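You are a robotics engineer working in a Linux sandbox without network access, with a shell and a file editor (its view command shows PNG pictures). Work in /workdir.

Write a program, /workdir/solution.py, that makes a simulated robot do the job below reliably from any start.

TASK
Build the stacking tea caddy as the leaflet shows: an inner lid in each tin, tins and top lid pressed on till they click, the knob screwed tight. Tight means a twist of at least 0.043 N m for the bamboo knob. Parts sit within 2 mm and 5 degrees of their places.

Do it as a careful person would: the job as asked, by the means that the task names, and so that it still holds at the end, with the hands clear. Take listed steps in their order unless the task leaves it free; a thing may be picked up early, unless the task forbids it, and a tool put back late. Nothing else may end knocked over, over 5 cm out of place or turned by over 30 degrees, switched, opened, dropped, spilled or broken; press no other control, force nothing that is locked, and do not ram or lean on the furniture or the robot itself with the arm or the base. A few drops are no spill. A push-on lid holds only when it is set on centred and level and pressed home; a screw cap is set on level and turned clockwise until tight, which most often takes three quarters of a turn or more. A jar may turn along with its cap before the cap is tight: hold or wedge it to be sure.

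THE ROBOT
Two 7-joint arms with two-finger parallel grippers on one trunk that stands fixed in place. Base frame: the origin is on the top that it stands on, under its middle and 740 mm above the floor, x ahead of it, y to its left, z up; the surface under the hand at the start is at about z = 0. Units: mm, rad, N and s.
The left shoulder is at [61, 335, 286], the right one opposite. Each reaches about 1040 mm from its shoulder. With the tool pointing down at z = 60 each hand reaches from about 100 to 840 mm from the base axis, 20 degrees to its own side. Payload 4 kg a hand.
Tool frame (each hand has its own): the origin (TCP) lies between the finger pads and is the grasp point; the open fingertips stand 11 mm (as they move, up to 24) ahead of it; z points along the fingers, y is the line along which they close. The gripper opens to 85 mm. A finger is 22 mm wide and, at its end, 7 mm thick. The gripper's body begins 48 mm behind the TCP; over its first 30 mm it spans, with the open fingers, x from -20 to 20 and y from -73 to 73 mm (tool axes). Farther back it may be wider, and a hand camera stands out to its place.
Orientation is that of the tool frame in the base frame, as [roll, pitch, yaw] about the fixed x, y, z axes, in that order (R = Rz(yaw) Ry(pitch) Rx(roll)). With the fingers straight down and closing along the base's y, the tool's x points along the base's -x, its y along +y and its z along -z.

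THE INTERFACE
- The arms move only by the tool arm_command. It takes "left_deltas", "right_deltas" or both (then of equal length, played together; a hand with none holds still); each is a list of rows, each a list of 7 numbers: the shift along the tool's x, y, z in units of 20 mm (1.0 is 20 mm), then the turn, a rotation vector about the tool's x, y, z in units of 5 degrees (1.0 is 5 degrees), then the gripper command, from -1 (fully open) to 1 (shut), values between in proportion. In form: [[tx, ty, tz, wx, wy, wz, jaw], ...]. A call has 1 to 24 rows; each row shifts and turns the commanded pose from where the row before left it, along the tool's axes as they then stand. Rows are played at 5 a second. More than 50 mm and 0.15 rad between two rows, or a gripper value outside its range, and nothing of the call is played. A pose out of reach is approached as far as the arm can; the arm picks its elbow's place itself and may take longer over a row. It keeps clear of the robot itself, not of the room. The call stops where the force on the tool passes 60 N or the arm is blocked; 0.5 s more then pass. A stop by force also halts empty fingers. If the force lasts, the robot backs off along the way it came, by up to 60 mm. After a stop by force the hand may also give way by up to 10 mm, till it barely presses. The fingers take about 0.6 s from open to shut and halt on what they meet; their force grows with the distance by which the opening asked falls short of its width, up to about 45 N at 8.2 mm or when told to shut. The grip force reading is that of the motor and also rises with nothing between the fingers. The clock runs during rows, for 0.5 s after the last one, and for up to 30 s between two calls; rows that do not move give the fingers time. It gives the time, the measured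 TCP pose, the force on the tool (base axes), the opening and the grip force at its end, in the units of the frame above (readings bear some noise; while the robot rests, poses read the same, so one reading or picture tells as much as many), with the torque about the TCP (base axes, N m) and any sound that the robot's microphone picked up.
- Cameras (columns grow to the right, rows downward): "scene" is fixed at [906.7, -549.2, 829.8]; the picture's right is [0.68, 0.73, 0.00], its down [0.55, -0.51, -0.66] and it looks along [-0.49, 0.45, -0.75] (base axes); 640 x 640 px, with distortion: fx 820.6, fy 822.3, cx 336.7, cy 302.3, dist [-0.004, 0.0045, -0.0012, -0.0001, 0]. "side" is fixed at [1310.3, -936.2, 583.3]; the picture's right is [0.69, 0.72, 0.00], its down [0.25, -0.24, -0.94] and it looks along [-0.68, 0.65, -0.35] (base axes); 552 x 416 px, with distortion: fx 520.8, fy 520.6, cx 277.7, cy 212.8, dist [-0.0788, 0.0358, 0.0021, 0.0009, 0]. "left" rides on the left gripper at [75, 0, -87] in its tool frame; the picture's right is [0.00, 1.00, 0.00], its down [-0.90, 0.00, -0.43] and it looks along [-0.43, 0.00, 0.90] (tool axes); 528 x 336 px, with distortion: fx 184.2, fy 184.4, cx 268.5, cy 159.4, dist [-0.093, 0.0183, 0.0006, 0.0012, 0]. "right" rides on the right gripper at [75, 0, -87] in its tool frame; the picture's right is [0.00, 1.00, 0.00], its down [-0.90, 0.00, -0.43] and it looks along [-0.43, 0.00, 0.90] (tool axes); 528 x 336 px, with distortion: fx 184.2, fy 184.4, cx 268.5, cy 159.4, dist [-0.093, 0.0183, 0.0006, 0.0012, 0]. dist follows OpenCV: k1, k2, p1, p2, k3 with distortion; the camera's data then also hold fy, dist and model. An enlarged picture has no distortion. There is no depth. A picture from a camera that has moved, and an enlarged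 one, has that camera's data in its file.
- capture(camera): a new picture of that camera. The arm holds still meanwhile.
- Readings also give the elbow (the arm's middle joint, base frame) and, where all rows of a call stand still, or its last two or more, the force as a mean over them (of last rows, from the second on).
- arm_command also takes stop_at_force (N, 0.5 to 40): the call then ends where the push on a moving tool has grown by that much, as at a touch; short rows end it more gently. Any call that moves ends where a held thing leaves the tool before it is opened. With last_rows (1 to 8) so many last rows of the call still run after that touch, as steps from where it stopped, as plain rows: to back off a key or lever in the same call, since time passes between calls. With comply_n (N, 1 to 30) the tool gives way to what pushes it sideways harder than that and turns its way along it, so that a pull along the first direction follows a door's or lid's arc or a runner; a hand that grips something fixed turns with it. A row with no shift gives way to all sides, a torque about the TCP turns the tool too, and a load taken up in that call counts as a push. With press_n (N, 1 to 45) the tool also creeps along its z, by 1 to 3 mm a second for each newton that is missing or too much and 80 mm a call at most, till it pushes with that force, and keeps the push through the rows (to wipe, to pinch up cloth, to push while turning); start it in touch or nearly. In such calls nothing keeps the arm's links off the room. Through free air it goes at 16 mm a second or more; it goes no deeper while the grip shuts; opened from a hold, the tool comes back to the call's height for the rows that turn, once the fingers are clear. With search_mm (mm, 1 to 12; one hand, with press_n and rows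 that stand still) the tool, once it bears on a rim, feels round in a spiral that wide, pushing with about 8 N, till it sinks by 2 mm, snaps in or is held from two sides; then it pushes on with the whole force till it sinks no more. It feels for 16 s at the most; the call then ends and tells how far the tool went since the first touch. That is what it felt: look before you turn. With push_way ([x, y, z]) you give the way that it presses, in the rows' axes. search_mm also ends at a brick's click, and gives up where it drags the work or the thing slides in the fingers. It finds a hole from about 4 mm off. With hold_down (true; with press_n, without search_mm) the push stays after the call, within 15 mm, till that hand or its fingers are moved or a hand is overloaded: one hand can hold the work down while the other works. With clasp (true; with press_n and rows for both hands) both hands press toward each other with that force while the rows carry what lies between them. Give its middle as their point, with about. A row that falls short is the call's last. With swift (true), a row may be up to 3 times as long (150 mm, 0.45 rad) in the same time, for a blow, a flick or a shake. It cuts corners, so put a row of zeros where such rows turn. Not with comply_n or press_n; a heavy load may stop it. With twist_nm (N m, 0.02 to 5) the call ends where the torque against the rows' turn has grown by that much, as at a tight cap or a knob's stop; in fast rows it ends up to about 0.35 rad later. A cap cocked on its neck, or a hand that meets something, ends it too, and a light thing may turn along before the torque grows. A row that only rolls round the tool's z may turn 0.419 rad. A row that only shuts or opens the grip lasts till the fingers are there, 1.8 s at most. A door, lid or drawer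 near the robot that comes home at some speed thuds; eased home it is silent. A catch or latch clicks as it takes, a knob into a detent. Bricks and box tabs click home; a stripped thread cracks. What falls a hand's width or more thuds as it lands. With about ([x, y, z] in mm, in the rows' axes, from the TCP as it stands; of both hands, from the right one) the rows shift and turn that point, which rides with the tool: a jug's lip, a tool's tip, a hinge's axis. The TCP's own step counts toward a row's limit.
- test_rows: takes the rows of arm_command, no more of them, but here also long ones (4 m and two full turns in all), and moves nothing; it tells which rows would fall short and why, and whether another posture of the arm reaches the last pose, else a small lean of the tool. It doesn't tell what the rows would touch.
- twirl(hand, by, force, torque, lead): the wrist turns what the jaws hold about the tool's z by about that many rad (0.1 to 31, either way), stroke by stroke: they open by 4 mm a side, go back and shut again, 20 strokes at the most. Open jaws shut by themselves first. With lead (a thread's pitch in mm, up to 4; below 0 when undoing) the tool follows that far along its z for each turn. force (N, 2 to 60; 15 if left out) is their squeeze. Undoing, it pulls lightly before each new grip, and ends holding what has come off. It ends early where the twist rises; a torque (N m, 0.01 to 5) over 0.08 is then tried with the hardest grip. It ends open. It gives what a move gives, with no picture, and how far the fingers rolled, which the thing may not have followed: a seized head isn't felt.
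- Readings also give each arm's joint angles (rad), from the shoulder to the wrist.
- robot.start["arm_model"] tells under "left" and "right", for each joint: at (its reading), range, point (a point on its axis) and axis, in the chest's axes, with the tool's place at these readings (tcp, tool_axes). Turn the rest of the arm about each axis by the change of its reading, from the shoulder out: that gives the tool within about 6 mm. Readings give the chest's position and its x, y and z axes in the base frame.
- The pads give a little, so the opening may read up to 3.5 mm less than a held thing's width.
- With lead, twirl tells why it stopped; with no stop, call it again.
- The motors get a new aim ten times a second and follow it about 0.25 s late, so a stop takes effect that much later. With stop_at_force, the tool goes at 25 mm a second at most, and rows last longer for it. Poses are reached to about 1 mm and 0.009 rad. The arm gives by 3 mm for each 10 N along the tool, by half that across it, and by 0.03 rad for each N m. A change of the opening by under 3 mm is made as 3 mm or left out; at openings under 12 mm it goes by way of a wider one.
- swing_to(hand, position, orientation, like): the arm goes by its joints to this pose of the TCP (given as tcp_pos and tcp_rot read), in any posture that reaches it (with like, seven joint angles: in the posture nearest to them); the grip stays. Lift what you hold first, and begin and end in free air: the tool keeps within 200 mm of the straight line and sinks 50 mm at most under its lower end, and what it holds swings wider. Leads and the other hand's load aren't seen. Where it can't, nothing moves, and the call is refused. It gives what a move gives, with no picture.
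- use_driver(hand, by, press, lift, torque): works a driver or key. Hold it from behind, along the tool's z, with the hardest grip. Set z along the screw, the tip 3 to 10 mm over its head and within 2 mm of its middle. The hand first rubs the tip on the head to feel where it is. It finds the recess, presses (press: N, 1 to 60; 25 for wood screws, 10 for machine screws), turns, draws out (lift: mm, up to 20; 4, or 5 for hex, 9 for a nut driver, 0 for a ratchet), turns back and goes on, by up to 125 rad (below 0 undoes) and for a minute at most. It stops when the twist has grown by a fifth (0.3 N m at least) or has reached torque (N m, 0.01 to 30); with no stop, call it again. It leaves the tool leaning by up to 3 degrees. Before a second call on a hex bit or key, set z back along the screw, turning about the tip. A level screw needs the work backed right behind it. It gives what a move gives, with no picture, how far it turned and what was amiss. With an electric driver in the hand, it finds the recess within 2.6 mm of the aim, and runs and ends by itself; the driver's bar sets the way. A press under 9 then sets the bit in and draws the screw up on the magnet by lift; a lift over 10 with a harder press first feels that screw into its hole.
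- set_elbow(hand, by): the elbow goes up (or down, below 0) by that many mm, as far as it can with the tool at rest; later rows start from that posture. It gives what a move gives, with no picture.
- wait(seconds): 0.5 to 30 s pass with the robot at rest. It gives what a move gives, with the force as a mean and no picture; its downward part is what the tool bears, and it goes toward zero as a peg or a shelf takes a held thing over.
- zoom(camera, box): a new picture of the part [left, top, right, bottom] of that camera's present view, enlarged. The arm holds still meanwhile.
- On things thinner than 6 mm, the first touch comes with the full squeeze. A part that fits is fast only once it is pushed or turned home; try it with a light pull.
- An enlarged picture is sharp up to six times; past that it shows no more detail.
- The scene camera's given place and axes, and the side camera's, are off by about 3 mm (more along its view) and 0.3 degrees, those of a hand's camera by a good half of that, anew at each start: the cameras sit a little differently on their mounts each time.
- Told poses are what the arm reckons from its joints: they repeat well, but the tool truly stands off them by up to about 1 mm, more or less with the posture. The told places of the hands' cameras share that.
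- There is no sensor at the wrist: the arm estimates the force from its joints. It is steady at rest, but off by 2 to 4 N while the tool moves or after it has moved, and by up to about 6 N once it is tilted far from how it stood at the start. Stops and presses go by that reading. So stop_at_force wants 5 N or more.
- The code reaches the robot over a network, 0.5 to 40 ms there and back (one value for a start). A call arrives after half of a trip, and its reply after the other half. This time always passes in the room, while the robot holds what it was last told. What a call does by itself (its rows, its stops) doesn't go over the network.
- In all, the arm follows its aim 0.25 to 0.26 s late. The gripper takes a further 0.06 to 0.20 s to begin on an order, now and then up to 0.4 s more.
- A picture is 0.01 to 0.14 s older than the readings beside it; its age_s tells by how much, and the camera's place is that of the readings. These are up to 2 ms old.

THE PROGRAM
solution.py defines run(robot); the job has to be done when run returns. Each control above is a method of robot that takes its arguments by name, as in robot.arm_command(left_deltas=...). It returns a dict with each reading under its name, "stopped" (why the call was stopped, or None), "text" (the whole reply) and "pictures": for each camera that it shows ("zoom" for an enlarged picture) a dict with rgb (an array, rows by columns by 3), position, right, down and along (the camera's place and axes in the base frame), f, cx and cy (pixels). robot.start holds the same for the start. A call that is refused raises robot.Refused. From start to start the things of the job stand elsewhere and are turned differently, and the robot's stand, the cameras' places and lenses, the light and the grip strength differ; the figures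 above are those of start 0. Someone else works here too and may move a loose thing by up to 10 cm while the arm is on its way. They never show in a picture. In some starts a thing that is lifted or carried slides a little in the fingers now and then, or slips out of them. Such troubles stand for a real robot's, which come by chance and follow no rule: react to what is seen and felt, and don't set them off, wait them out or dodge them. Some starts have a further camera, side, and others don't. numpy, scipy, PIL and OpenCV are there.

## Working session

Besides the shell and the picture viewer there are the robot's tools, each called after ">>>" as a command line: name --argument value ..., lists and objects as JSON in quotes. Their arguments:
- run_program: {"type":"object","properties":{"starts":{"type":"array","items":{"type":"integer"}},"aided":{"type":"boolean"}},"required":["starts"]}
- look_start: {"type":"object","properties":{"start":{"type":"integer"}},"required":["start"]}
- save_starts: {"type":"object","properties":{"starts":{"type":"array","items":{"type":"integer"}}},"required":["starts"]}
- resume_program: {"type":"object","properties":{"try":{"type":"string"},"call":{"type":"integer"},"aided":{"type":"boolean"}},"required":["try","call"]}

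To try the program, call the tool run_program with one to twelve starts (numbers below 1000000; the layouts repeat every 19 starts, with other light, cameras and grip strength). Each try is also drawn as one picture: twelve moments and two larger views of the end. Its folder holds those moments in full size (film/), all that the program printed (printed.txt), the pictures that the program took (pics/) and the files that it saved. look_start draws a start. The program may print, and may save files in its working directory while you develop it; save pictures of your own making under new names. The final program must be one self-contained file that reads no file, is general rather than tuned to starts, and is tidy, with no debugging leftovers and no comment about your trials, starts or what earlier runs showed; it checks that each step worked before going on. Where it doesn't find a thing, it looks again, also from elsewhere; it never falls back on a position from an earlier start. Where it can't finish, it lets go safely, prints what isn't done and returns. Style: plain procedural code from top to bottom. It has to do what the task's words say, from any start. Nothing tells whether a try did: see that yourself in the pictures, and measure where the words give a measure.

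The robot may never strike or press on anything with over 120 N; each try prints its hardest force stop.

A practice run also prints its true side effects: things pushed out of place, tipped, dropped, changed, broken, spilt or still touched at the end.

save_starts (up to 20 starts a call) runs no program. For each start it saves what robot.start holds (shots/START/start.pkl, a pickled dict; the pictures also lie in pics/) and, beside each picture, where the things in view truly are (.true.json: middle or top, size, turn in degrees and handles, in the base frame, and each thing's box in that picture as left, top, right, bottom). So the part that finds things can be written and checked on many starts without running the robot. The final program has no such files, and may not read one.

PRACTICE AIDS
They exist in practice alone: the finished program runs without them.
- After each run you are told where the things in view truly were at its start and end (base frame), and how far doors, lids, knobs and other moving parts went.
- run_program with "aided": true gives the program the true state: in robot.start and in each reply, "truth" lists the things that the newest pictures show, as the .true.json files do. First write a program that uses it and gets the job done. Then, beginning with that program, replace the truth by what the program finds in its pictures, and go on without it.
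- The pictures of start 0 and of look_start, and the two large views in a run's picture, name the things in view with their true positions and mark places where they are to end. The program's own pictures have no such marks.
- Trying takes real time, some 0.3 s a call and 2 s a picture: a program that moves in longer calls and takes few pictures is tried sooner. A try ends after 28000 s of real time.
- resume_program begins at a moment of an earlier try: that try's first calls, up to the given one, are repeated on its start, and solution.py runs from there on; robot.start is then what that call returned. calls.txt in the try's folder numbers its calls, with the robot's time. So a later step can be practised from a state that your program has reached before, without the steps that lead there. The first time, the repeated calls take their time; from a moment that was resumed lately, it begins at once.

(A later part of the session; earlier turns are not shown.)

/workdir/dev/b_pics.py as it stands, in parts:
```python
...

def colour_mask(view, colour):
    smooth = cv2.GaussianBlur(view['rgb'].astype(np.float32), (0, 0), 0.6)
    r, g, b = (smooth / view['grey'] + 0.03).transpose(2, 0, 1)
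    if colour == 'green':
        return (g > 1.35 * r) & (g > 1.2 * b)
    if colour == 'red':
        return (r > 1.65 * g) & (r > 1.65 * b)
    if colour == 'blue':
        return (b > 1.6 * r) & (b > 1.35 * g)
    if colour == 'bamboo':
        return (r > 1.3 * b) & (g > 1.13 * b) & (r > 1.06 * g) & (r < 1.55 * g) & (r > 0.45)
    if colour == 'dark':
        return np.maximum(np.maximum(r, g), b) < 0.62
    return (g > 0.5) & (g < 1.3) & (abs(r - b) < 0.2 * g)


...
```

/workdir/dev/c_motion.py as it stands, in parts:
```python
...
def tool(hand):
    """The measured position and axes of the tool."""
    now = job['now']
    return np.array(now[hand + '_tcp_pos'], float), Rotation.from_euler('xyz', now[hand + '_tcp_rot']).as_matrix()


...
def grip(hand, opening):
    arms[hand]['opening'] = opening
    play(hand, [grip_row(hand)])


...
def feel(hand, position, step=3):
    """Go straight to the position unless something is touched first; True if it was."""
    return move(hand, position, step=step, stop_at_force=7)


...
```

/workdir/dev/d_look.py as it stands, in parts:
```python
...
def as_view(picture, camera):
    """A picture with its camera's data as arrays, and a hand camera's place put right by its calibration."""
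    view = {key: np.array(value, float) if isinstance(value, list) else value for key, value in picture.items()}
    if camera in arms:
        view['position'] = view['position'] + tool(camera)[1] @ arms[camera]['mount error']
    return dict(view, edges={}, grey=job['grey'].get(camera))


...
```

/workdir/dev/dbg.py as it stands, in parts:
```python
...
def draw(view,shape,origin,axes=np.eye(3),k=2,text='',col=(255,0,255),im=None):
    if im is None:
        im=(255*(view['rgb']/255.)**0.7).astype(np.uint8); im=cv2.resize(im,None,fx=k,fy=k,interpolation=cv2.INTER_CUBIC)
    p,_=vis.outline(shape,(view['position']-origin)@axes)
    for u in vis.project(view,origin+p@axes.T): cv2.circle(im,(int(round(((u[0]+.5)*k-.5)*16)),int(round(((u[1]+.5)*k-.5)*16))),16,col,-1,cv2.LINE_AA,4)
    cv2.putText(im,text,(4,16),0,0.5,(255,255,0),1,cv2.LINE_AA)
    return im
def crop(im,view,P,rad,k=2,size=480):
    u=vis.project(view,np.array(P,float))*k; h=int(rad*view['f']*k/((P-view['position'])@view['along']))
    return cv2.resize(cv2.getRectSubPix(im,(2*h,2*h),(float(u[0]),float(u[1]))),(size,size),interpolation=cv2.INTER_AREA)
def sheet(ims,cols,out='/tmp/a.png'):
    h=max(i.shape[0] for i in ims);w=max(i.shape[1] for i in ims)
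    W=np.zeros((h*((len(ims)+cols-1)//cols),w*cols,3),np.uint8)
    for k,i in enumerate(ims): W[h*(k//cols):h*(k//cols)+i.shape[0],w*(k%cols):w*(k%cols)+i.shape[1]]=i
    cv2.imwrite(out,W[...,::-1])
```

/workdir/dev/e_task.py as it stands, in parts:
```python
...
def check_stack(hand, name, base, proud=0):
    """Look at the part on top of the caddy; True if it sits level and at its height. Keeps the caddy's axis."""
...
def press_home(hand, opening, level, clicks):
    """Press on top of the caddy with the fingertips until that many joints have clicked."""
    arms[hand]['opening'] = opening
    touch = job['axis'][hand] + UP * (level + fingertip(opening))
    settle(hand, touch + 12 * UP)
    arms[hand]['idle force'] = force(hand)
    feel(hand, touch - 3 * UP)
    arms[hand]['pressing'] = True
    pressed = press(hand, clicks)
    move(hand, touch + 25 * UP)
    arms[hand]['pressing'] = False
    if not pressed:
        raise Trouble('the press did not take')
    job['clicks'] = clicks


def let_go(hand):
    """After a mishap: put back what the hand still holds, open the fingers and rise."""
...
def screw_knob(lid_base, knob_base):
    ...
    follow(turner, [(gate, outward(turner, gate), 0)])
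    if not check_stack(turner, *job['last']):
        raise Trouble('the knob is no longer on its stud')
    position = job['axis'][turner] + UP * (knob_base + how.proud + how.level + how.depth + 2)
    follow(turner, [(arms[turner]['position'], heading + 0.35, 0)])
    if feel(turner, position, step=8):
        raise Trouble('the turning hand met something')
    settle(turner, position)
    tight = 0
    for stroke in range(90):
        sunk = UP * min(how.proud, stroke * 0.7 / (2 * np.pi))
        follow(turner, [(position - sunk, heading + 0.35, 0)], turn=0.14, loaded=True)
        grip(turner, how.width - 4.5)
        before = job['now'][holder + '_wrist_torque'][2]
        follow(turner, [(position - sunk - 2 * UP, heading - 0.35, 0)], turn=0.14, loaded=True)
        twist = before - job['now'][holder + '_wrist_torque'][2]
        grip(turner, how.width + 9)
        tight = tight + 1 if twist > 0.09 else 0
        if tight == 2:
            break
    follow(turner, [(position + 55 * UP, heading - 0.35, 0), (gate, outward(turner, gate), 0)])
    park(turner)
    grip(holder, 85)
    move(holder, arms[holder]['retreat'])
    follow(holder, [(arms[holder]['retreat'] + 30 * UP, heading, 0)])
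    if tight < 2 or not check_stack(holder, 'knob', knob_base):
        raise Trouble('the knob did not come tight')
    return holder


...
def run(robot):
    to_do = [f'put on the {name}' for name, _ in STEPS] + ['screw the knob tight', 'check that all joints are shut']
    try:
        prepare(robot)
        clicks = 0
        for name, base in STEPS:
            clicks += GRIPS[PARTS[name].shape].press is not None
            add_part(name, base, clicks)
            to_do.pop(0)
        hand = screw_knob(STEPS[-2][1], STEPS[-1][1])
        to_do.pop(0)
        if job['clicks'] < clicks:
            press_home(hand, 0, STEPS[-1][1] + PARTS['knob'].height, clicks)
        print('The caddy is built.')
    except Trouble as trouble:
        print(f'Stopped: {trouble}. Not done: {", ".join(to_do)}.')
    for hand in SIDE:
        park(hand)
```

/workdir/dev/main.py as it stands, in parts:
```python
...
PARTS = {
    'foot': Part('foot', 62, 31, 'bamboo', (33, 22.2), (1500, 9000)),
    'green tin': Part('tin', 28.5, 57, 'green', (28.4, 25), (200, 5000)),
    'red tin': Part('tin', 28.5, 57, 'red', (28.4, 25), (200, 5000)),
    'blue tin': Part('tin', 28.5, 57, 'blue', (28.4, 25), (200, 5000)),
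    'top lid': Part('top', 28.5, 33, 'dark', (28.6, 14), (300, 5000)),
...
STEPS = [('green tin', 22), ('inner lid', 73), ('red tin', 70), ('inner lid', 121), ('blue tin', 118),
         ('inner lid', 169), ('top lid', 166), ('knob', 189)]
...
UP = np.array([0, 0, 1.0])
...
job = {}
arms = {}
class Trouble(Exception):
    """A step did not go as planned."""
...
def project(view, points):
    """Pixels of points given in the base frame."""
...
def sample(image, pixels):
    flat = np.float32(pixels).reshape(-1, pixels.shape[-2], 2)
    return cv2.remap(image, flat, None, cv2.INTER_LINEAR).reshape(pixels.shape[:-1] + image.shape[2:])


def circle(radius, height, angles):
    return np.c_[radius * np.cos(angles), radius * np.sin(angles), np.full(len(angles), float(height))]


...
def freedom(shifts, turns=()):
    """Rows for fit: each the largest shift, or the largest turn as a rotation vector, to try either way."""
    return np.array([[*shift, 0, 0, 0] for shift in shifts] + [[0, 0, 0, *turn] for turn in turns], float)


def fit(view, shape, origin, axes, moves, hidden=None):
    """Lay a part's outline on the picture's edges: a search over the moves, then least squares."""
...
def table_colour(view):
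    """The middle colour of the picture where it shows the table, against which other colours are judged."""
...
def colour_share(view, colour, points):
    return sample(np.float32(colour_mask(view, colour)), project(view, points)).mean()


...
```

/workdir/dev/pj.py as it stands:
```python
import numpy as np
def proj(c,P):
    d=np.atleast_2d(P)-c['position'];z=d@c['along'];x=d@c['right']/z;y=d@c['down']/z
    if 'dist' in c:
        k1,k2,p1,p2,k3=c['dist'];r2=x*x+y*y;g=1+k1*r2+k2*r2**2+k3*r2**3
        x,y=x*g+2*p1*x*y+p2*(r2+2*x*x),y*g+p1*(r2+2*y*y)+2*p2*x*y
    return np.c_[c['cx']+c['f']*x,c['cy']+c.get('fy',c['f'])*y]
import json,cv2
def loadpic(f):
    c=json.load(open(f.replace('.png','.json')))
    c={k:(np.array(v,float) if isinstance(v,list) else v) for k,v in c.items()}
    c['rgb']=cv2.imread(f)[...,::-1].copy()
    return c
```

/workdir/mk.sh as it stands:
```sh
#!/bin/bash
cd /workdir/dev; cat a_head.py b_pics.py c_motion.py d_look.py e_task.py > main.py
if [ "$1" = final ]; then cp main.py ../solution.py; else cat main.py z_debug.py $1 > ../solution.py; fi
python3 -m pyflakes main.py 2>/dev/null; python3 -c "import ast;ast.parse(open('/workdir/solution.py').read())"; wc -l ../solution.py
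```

View /tmp/m.png

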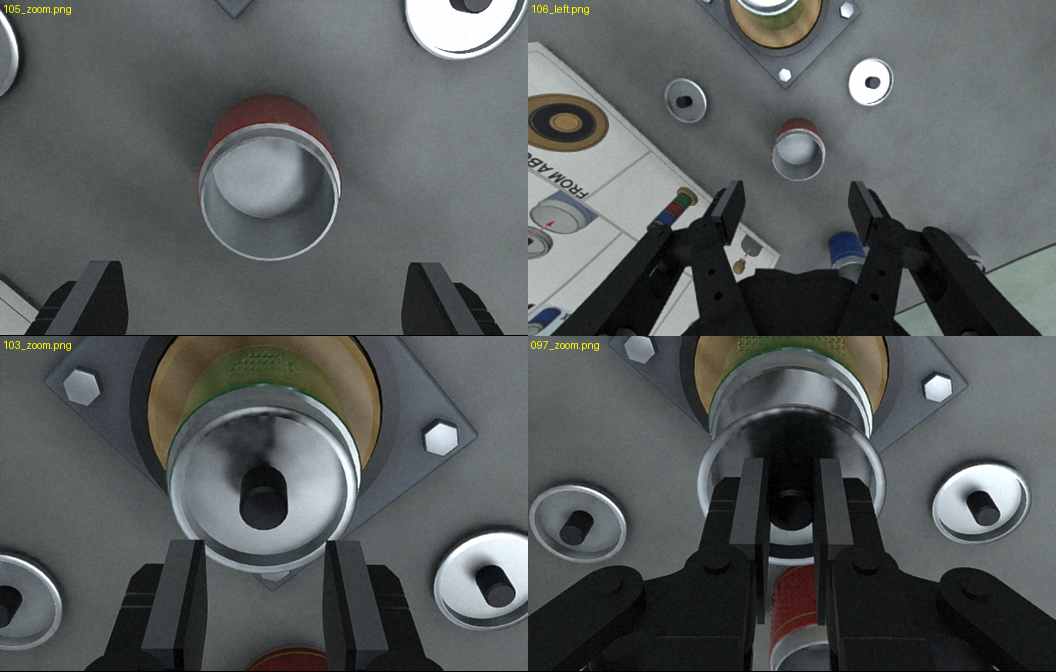

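```bash
cd /workdir/dev; cat > t7.py <<'E'
import sys
from main import *
from pj import loadpic
np.set_printoptions(precision=2,suppress=True,linewidth=200)
d='../runs/027_start0/pics/'
w=loadpic(d+'106_left.png'); print(table_colour(w), table_colour(loadpic(d+'023_left.png')) if __import__('os').path.exists(d+'023_left.png') else '')
v=loadpic(d+'105_zoom.png'); v['edges']={}; v['grey']=table_colour(w)
b=fit(v,'tin',np.array([353,35,0.]),np.eye(3),freedom(16*np.eye(3)[:2])); print(b.match,b.origin)
eye=v['position']-b.origin
for h in (8,16,25,35,44):
    ring=b.origin+circle(28.4,h,np.arctan2(eye[1],eye[0])+np.linspace(-.9,.9,7))
    c=sample(np.float32(v['rgb']),project(v,ring))/v['grey']+.03
    print(h,c[:,0]/c[:,1],c[:,0]/c[:,2])
around=b.origin*[1,1,0]+circle(46,0,np.arange(0,6.28,.15))
print(colour_share(v,'table',around))
E
python3 t7.py
```

```text
[101. 107. 106.] [103. 109. 108.]
0.4728989071757291 [353.31  34.66   0.  ]
8 [1.24 1.3  1.38 1.35 1.41 1.43 1.16] [1.22 1.36 1.5  1.53 1.54 1.47 1.19]
16 [1.32 1.38 1.52 1.52 1.56 1.58 1.36] [1.3  1.44 1.56 1.56 1.67 1.56 1.38]
25 [1.34 1.43 1.55 1.54 1.65 1.58 1.46] [1.32 1.4  1.58 1.55 1.64 1.57 1.46]
35 [1.35 1.5  1.59 1.68 1.68 1.73 1.5 ] [1.32 1.52 1.66 1.68 1.73 1.71 1.51]
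44 [1.42 1.51 1.67 1.71 1.83 1.79 1.62] [1.45 1.63 1.75 1.8  1.91 1.82 1.64]
0.9765625
```

```bash
cd /workdir; python3 - <<'E'
p='dev/b_pics.py';s=open(p).read()
s=s.replace("""    if colour == 'green':
        return (g > 1.35 * r) & (g > 1.2 * b)
    if colour == 'red':
        return (r > 1.65 * g) & (r > 1.65 * b)
    if colour == 'blue':
        return (b > 1.6 * r) & (b > 1.35 * g)
""","""    pale = 0.45 if view['steep'] else 1
    if colour == 'green':
        return (g > 1.35 ** pale * r) & (g > 1.2 ** pale * b)
    if colour == 'red':
        return (r > 1.65 ** pale * g) & (r > 1.65 ** pale * b)
    if colour == 'blue':
        return (b > 1.6 ** pale * r) & (b > 1.35 ** pale * g)
""")
s=s.replace('''def colour_mask(view, colour):
''','''def colour_mask(view, colour):
    """Where the picture has that colour. The tins' glossy walls look paler when seen steeply from above."""
''')
open(p,'w').write(s)
p='dev/d_look.py';s=open(p).read()
s=s.replace("edges={}, grey=job['grey'].get(camera))","edges={}, grey=job['grey'].get(camera), steep=camera in arms)")
open(p,'w').write(s)
E
./mk.sh
```

```text
968 ../solution.py
```

>>> run_program --starts '[0]' --aided true

```text
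start 0: the program ran to its end; ended at 782 s after 481 calls; force stops 0; side effects: none; picture: runs/028_start0/film.png
truly, at the start (base frame, mm): inner lid middle [345.0, -71.0, 8.0], turned -67.0 degrees; inner lid middle [224.0, -218.0, 8.0], turned 43.0 degrees; inner lid middle [482.0, 96.0, 8.0], turned 34.0 degrees; green stacking tin middle [697.0, -74.0, 29.0], turned 17.0 degrees; red stacking tin middle [352.0, 36.0, 29.0], turned 36.0 degrees; blue stacking tin middle [162.0, 111.0, 29.0], turned 9.0 degrees; top lid middle [602.0, -255.0, 17.0], turned -81.0 degrees; bamboo knob middle [535.0, -141.0, 13.0], turned -171.0 degrees; leaflet middle [443.0, 280.0, 133.0], turned -7.0 degrees; bamboo caddy foot middle [470.0, -50.0, 19.0], turned 0.0 degrees
truly, at the end (base frame, mm): inner lid middle [470.0, -50.0, 129.0], turned -70.0 degrees; inner lid middle [469.0, -50.0, 81.0], turned 74.0 degrees; inner lid middle [470.0, -50.0, 177.0], turned 22.0 degrees; green stacking tin middle [470.0, -50.0, 51.0], turned 29.0 degrees; red stacking tin middle [470.0, -50.0, 99.0], turned 39.0 degrees; blue stacking tin middle [470.0, -50.0, 147.0], turned -35.0 degrees; top lid middle [470.0, -50.0, 183.0], turned -55.0 degrees; bamboo knob middle [470.0, -50.0, 202.0], turned -99.0 degrees; leaflet middle [443.0, 280.0, 133.0], turned -7.0 degrees
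   see blue tin m 0.56 [162.5 110.   28.5] tilt 0.0 err [ 0.5 -1.  -0.5] tilt 0
[141 232] GRASP blue tin right [162.5 110.   42. ] turn 0 tilt 0
[146 242]   held blue tin m 0.53 moved [0.9 0.6 0.7] pitch -0.5 w 56.9 err [ 0.6 -0.4 -0.6] tilt 0
[150 247]   feel True [ 0.4 -0.4  9.7] F [-0.2  1.4  0.4]
[155 254]   feel True [-0.5  0.   5.1] F [0.5 0.9 2. ]
[158 256]   stack right blue tin m 0.57 [469.  -50.6  -1.2] tilt 0.3 err [ 0.1 -0.6 -0.7] tilt 0
[162 262]   feel True [0.5 0.3 4.5] F [-0.9  1.8  1.9]
[168 269]   !! heard: snap
[169 270]   press True steps 6 clicks 3 z 197.9 w 42.8
[172 275]   see inner lid m 0.64 [482.1  95.3   8.2] tilt 0.0 err [ 0.1 -0.7  0.2] tilt 0
[172 275] GRASP inner lid right [482.1  95.3  30. ] turn 0 tilt 0
[177 285]   held inner lid m 0.51 moved [-0.1 -0.   0.1] pitch 0.1 w 13.0 err [ 0.3  0.1 -0.5] tilt 0
[179 288]   feel True [ 0.4 -0.2  5. ] F [-1.1  2.2  2.7]
[182 290]   stack right inner lid m 0.55 [469.6 -51.1  -0. ] tilt 2.3 err [ 0.7 -0.1  0.2] tilt 0
[184 295]   see top lid m 0.49 [ 602.  -255.5   16.5] tilt 0.0 err [-0.  -0.5 -0.5] tilt 0
[184 295] GRASP top lid right [ 602.  -255.5   22. ] turn 0 tilt 0
[189 305]   held top lid m 0.59 moved [-0.6  0.8  0.8] pitch -0.2 w 56.9 err [ 0.1 -0.4 -0.4] tilt 0
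[194 312]   feel True [-0.7 -0.2  4. ] F [1.3 1.6 3.3]
[197 315]   stack right top lid m 0.62 [469.  -51.   -1.4] tilt 0.2 err [ 0.1 -0.  -0.9] tilt 0
[202 321]   feel True [0.5 0.4 4.8] F [-0.8  0.9  2.3]
[208 328]   !! heard: snap
[209 330]   press True steps 6 clicks 4 z 213.4 w 24.1
[212 335]   see knob m 0.54 [ 535.5 -140.7   12.5] tilt 0.0 err [ 0.5  0.3 -0.5] tilt 0
[212 335] GRASP knob right [ 535.5 -140.7   28.5] turn -60 tilt 0
[217 348]   held knob m 0.54 moved [-0.2  0.7 -0.8] pitch -0.6 w 27.4 err [ 0.3 -0.5 -0.3] tilt 0
[219 351]   feel True [0.7 0.5 5.1] F [0.5 1.2 2.9]
[222 354]   stack right knob m 0.56 [469.8 -50.6  -0.2] tilt 0.2 err [-0.1 -0.6 -0.2] tilt 0
[224 355]   stack right knob m 0.56 [469.7 -50.7  -0.1] tilt 0.2 err [-0.2 -0.7 -0.1] tilt 0
[233 374]   stack left knob m 0.56 [469.4 -51.3   0.1] tilt 0.2 err [-0.6 -1.3  0.1] tilt 0
[479 776]   stack right knob m 0.51 [470.6 -49.8   3.6] tilt 0.3 err [0.6 0.2 3.1] tilt 0
Stopped: the knob did not come tight. Not done: screw the knob tight, check that all joints are shut.
[481 782] END twists 58 -1 -1 0 3 2 0 -1 2 4 1 0 1 -4 1 2 -2 1 1 2 1 0 0 -1 0 2 3 2 -1 1 -2 -2 0 0 0 -1 -4 2 1 -1 3 1 1 1 1 -1 2 0 2 1 1 -2 2 -2 6 13 3 10 13 clicks 4 cpu 15
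```

View /workdir/runs/028_start0/film.png

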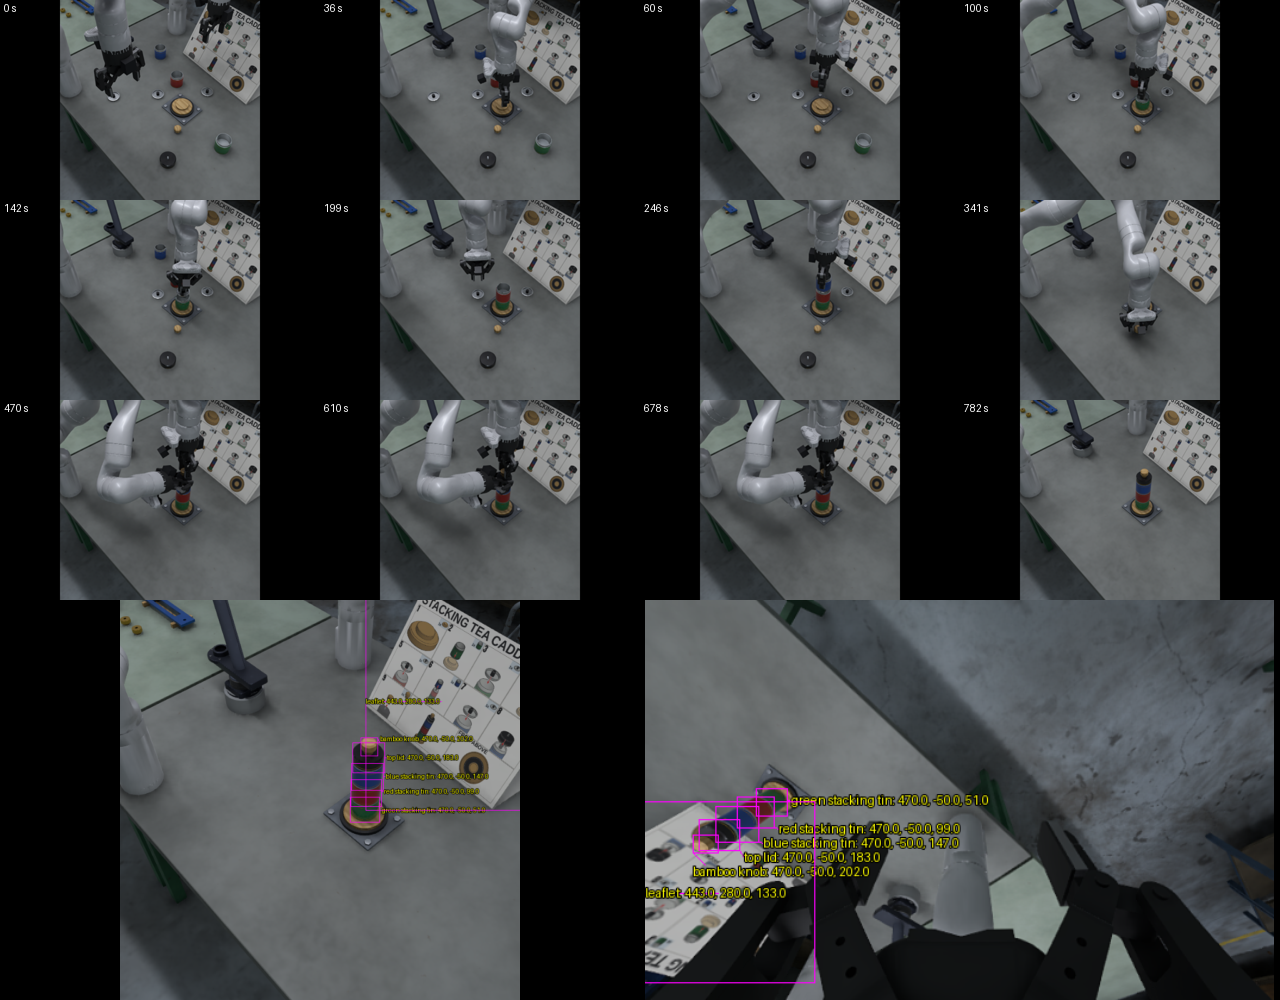

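```bash
cd /workdir; ls runs/028_start0/pics | grep png | tail -5; cat dev/dbg.py; grep -n "feel\|press\|stack" runs/028_start0/printed.txt | head -30
```

```text
254_zoom.png
259_zoom.png
261_zoom.png
271_zoom.png
531_zoom.png
import numpy as np,cv2
import vis
def draw(view,shape,origin,axes=np.eye(3),k=2,text='',col=(255,0,255),im=None):
    if im is None:
        im=(255*(view['rgb']/255.)**0.7).astype(np.uint8); im=cv2.resize(im,None,fx=k,fy=k,interpolation=cv2.INTER_CUBIC)
    p,_=vis.outline(shape,(view['position']-origin)@axes)
    for u in vis.project(view,origin+p@axes.T): cv2.circle(im,(int(round(((u[0]+.5)*k-.5)*16)),int(round(((u[1]+.5)*k-.5)*16))),16,col,-1,cv2.LINE_AA,4)
    cv2.putText(im,text,(4,16),0,0.5,(255,255,0),1,cv2.LINE_AA)
    return im
def crop(im,view,P,rad,k=2,size=480):
    u=vis.project(view,np.array(P,float))*k; h=int(rad*view['f']*k/((P-view['position'])@view['along']))
    return cv2.resize(cv2.getRectSubPix(im,(2*h,2*h),(float(u[0]),float(u[1]))),(size,size),interpolation=cv2.INTER_AREA)
def sheet(ims,cols,out='/tmp/a.png'):
    h=max(i.shape[0] for i in ims);w=max(i.shape[1] for i in ims)
    W=np.zeros((h*((len(ims)+cols-1)//cols),w*cols,3),np.uint8)
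    for k,i in enumerate(ims): W[h*(k//cols):h*(k//cols)+i.shape[0],w*(k%cols):w*(k%cols)+i.shape[1]]=i
    cv2.imwrite(out,W[...,::-1])
10:[21 36]   stack left foot m 0.48 [470.4 -51.4  -2.9] tilt 0.9 err [ 0.4 -1.3 -6.4] tilt 0
11:[24 43]   stack left foot m 0.47 [470.4 -51.5  -3.7] tilt 0.9 err [ 0.4 -1.6 -7.2] tilt 0
12:[26 47]   stack left foot m 0.45 [470.2 -50.8  -3.4] tilt 1.1 err [ 0.1 -0.7 -6.9] tilt 0
14:[33 64]   stack right foot m 0.45 [472.1 -50.6   0.2] tilt 0.6 err [ 2.  -0.5 -3.3] tilt 0
15:[36 70]   stack right foot m 0.44 [468.5 -50.2  -0.1] tilt 1.1 err [-1.4 -0.4 -3.6] tilt 0
16:[38 74]   stack right foot m 0.44 [470.6 -48.9   0. ] tilt 1.0 err [ 0.5  1.1 -3.5] tilt 0
21:[50 95]   feel True [ 0.4 -0.2  4. ] F [-0.7  1.2  3.1]
22:[53 97]   stack right green tin m 0.59 [471.  -50.5  -1.4] tilt 0.1 err [-0.  -0.5 -0.9] tilt 0
23:[58 104]   feel True [ 0.1 -0.2  4.2] F [-1.6  0.   3.1]
26:[66 114]   press True steps 7 clicks 1 z 100.9 w 43.2
27:[72 129]   stack left green tin m 0.54 [470.4 -51.2  -0.4] tilt 0.1 err [-0.7 -1.2 -0.9] tilt 0
31:[84 148]   feel True [-0.5  0.7  4.1] F [ 0.  -1.4  1.9]
32:[87 151]   stack left inner lid m 0.61 [469.6 -50.4  -1.4] tilt 0.0 err [-0.4 -0.4 -1.2] tilt 0
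36:[99 169]   feel True [-0.   0.1 11.4] F [-0.7 -0.1  3.3]
37:[104 175]   feel True [-0.4  0.7 11.4] F [-1.7 -1.6  2.1]
38:[109 182]   feel True [-0.  -0.   3.7] F [-1.1  0.1  3.2]
39:[112 184]   stack left red tin m 0.57 [470.6 -50.5  -1.3] tilt 0.4 err [-0.5 -0.6 -0.8] tilt 0
40:[114 187]   feel True [-0.2 -1.   4.7] F [-1.6  0.6  3. ]
42:[121 195]   press True steps 6 clicks 2 z 149.4 w 43.2
46:[131 212]   feel True [ 0.2 -0.   6.9] F [ 0.5 -1.4  2.6]
47:[134 214]   stack left inner lid m 0.60 [468.9 -50.   -2.4] tilt 0.3 err [-1.1 -0.  -2.2] tilt 0
48:[139 228]   stack right inner lid m 0.60 [469.3 -50.3  -1.1] tilt 1.5 err [-0.6 -0.3 -0.9] tilt 0
52:[150 247]   feel True [ 0.4 -0.4  9.7] F [-0.2  1.4  0.4]
53:[155 254]   feel True [-0.5  0.   5.1] F [0.5 0.9 2. ]
54:[158 256]   stack right blue tin m 0.57 [469.  -50.6  -1.2] tilt 0.3 err [ 0.1 -0.6 -0.7] tilt 0
55:[162 262]   feel True [0.5 0.3 4.5] F [-0.9  1.8  1.9]
57:[169 270]   press True steps 6 clicks 3 z 197.9 w 42.8
61:[179 288]   feel True [ 0.4 -0.2  5. ] F [-1.1  2.2  2.7]
62:[182 290]   stack right inner lid m 0.55 [469.6 -51.1  -0. ] tilt 2.3 err [ 0.7 -0.1  0.2] tilt 0
66:[194 312]   feel True [-0.7 -0.2  4. ] F [1.3 1.6 3.3]
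```

```bash
cd /workdir/dev; sed -i 's/^import vis$/import main as vis/' dbg.py; cat > t8.py <<'E'
import sys
from main import *
from pj import loadpic
import dbg
np.set_printoptions(precision=2,suppress=True,linewidth=200)
d='../runs/028_start0/pics/'
ims=[]
for f,z in (('531',189),('261',195.5)):
    v=loadpic(d+f+'_zoom.png'); v['edges']={}
    o=np.array([469.7,-50.5,z]); c=o+UP*17; ray=(c-v['position'])/np.linalg.norm(c-v['position'])
    v['position']=v['position']
    for dz in (-4,-2,0,2,4,6):
        b=fit(v,'knob',o+ray*dz/ray[2],np.eye(3),freedom(4*np.eye(3)[:2])); print(f,dz,round(b.match,2),b.origin)
        if dz in(0,4): ims.append(dbg.crop(dbg.draw(v,'knob',b.origin),v,c,30,size=450))
dbg.sheet(ims,2)
E
python3 t8.py
```

```text
531 -4 0.38 [468.3  -49.72 185.  ]
531 -2 0.49 [469.  -49.3 187. ]
531 0 0.54 [469.75 -48.82 189.  ]
531 2 0.53 [470.36 -48.37 191.  ]
531 4 0.5 [470.97 -48.   193.  ]
531 6 0.47 [471.66 -47.53 195.  ]
261 -4 0.42 [468.41 -49.96 191.5 ]
261 -2 0.53 [469.19 -49.41 193.5 ]
261 0 0.55 [469.98 -48.89 195.5 ]
261 2 0.49 [470.7  -48.42 197.5 ]
261 4 0.41 [471.34 -47.98 199.5 ]
261 6 0.37 [471.94 -47.49 201.5 ]
```

View /tmp/a.png

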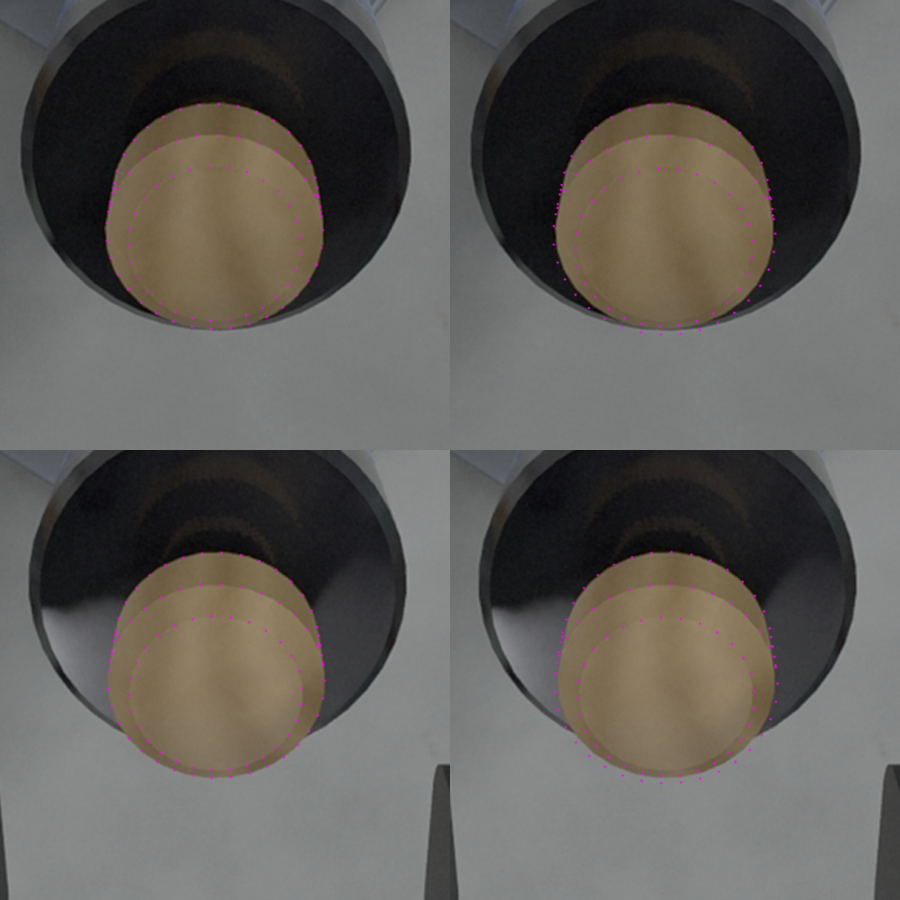

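```bash
cd /workdir; python3 - <<'E'
p='dev/e_task.py';s=open(p).read()
s=s.replace('''    """Press on top of the caddy with the fingertips until that many joints have clicked."""
''','''    """Press on top of the caddy with the fingertips until that many joints have clicked. Gives how far above the
    level the fingertips first touched."""
''')
s=s.replace("""    feel(hand, touch - 3 * UP)
    arms[hand]['pressing'] = True
""","""    arms[hand]['pressing'] = True
    feel(hand, touch - 4 * UP)
    proud = tool(hand)[0][2] - touch[2]
""")
s=s.replace("""    job['clicks'] = clicks

""","""    job['clicks'] = clicks
    return proud

""")
s=s.replace("""    tight = 0
""","""    twists = [0, 0, 0]
""")
s=s.replace("""        twist = before - job['now'][holder + '_wrist_torque'][2]
        grip(turner, how.width + 9)
        tight = tight + 1 if twist > 0.09 else 0
        if tight == 2:
            break
""","""        twists = twists[1:] + [before - job['now'][holder + '_wrist_torque'][2]]
        grip(turner, how.width + 9)
        if np.median(twists) > 0.08:
            break
""")
s=s.replace("""    if tight < 2 or not check_stack(holder, 'knob', knob_base):
""","""    if np.median(twists) <= 0.08 or not check_stack(holder, *job['last']):
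""")
s=s.replace("""        if job['clicks'] < clicks:
            press_home(hand, 0, STEPS[-1][1] + PARTS['knob'].height, clicks)
""","""        if press_home(hand, 14, STEPS[-1][1] + PARTS['knob'].height, clicks) > 2:
            raise Trouble('the knob stands too high')
""")
open(p,'w').write(s)
E
./mk.sh
```

```text
970 ../solution.py
```

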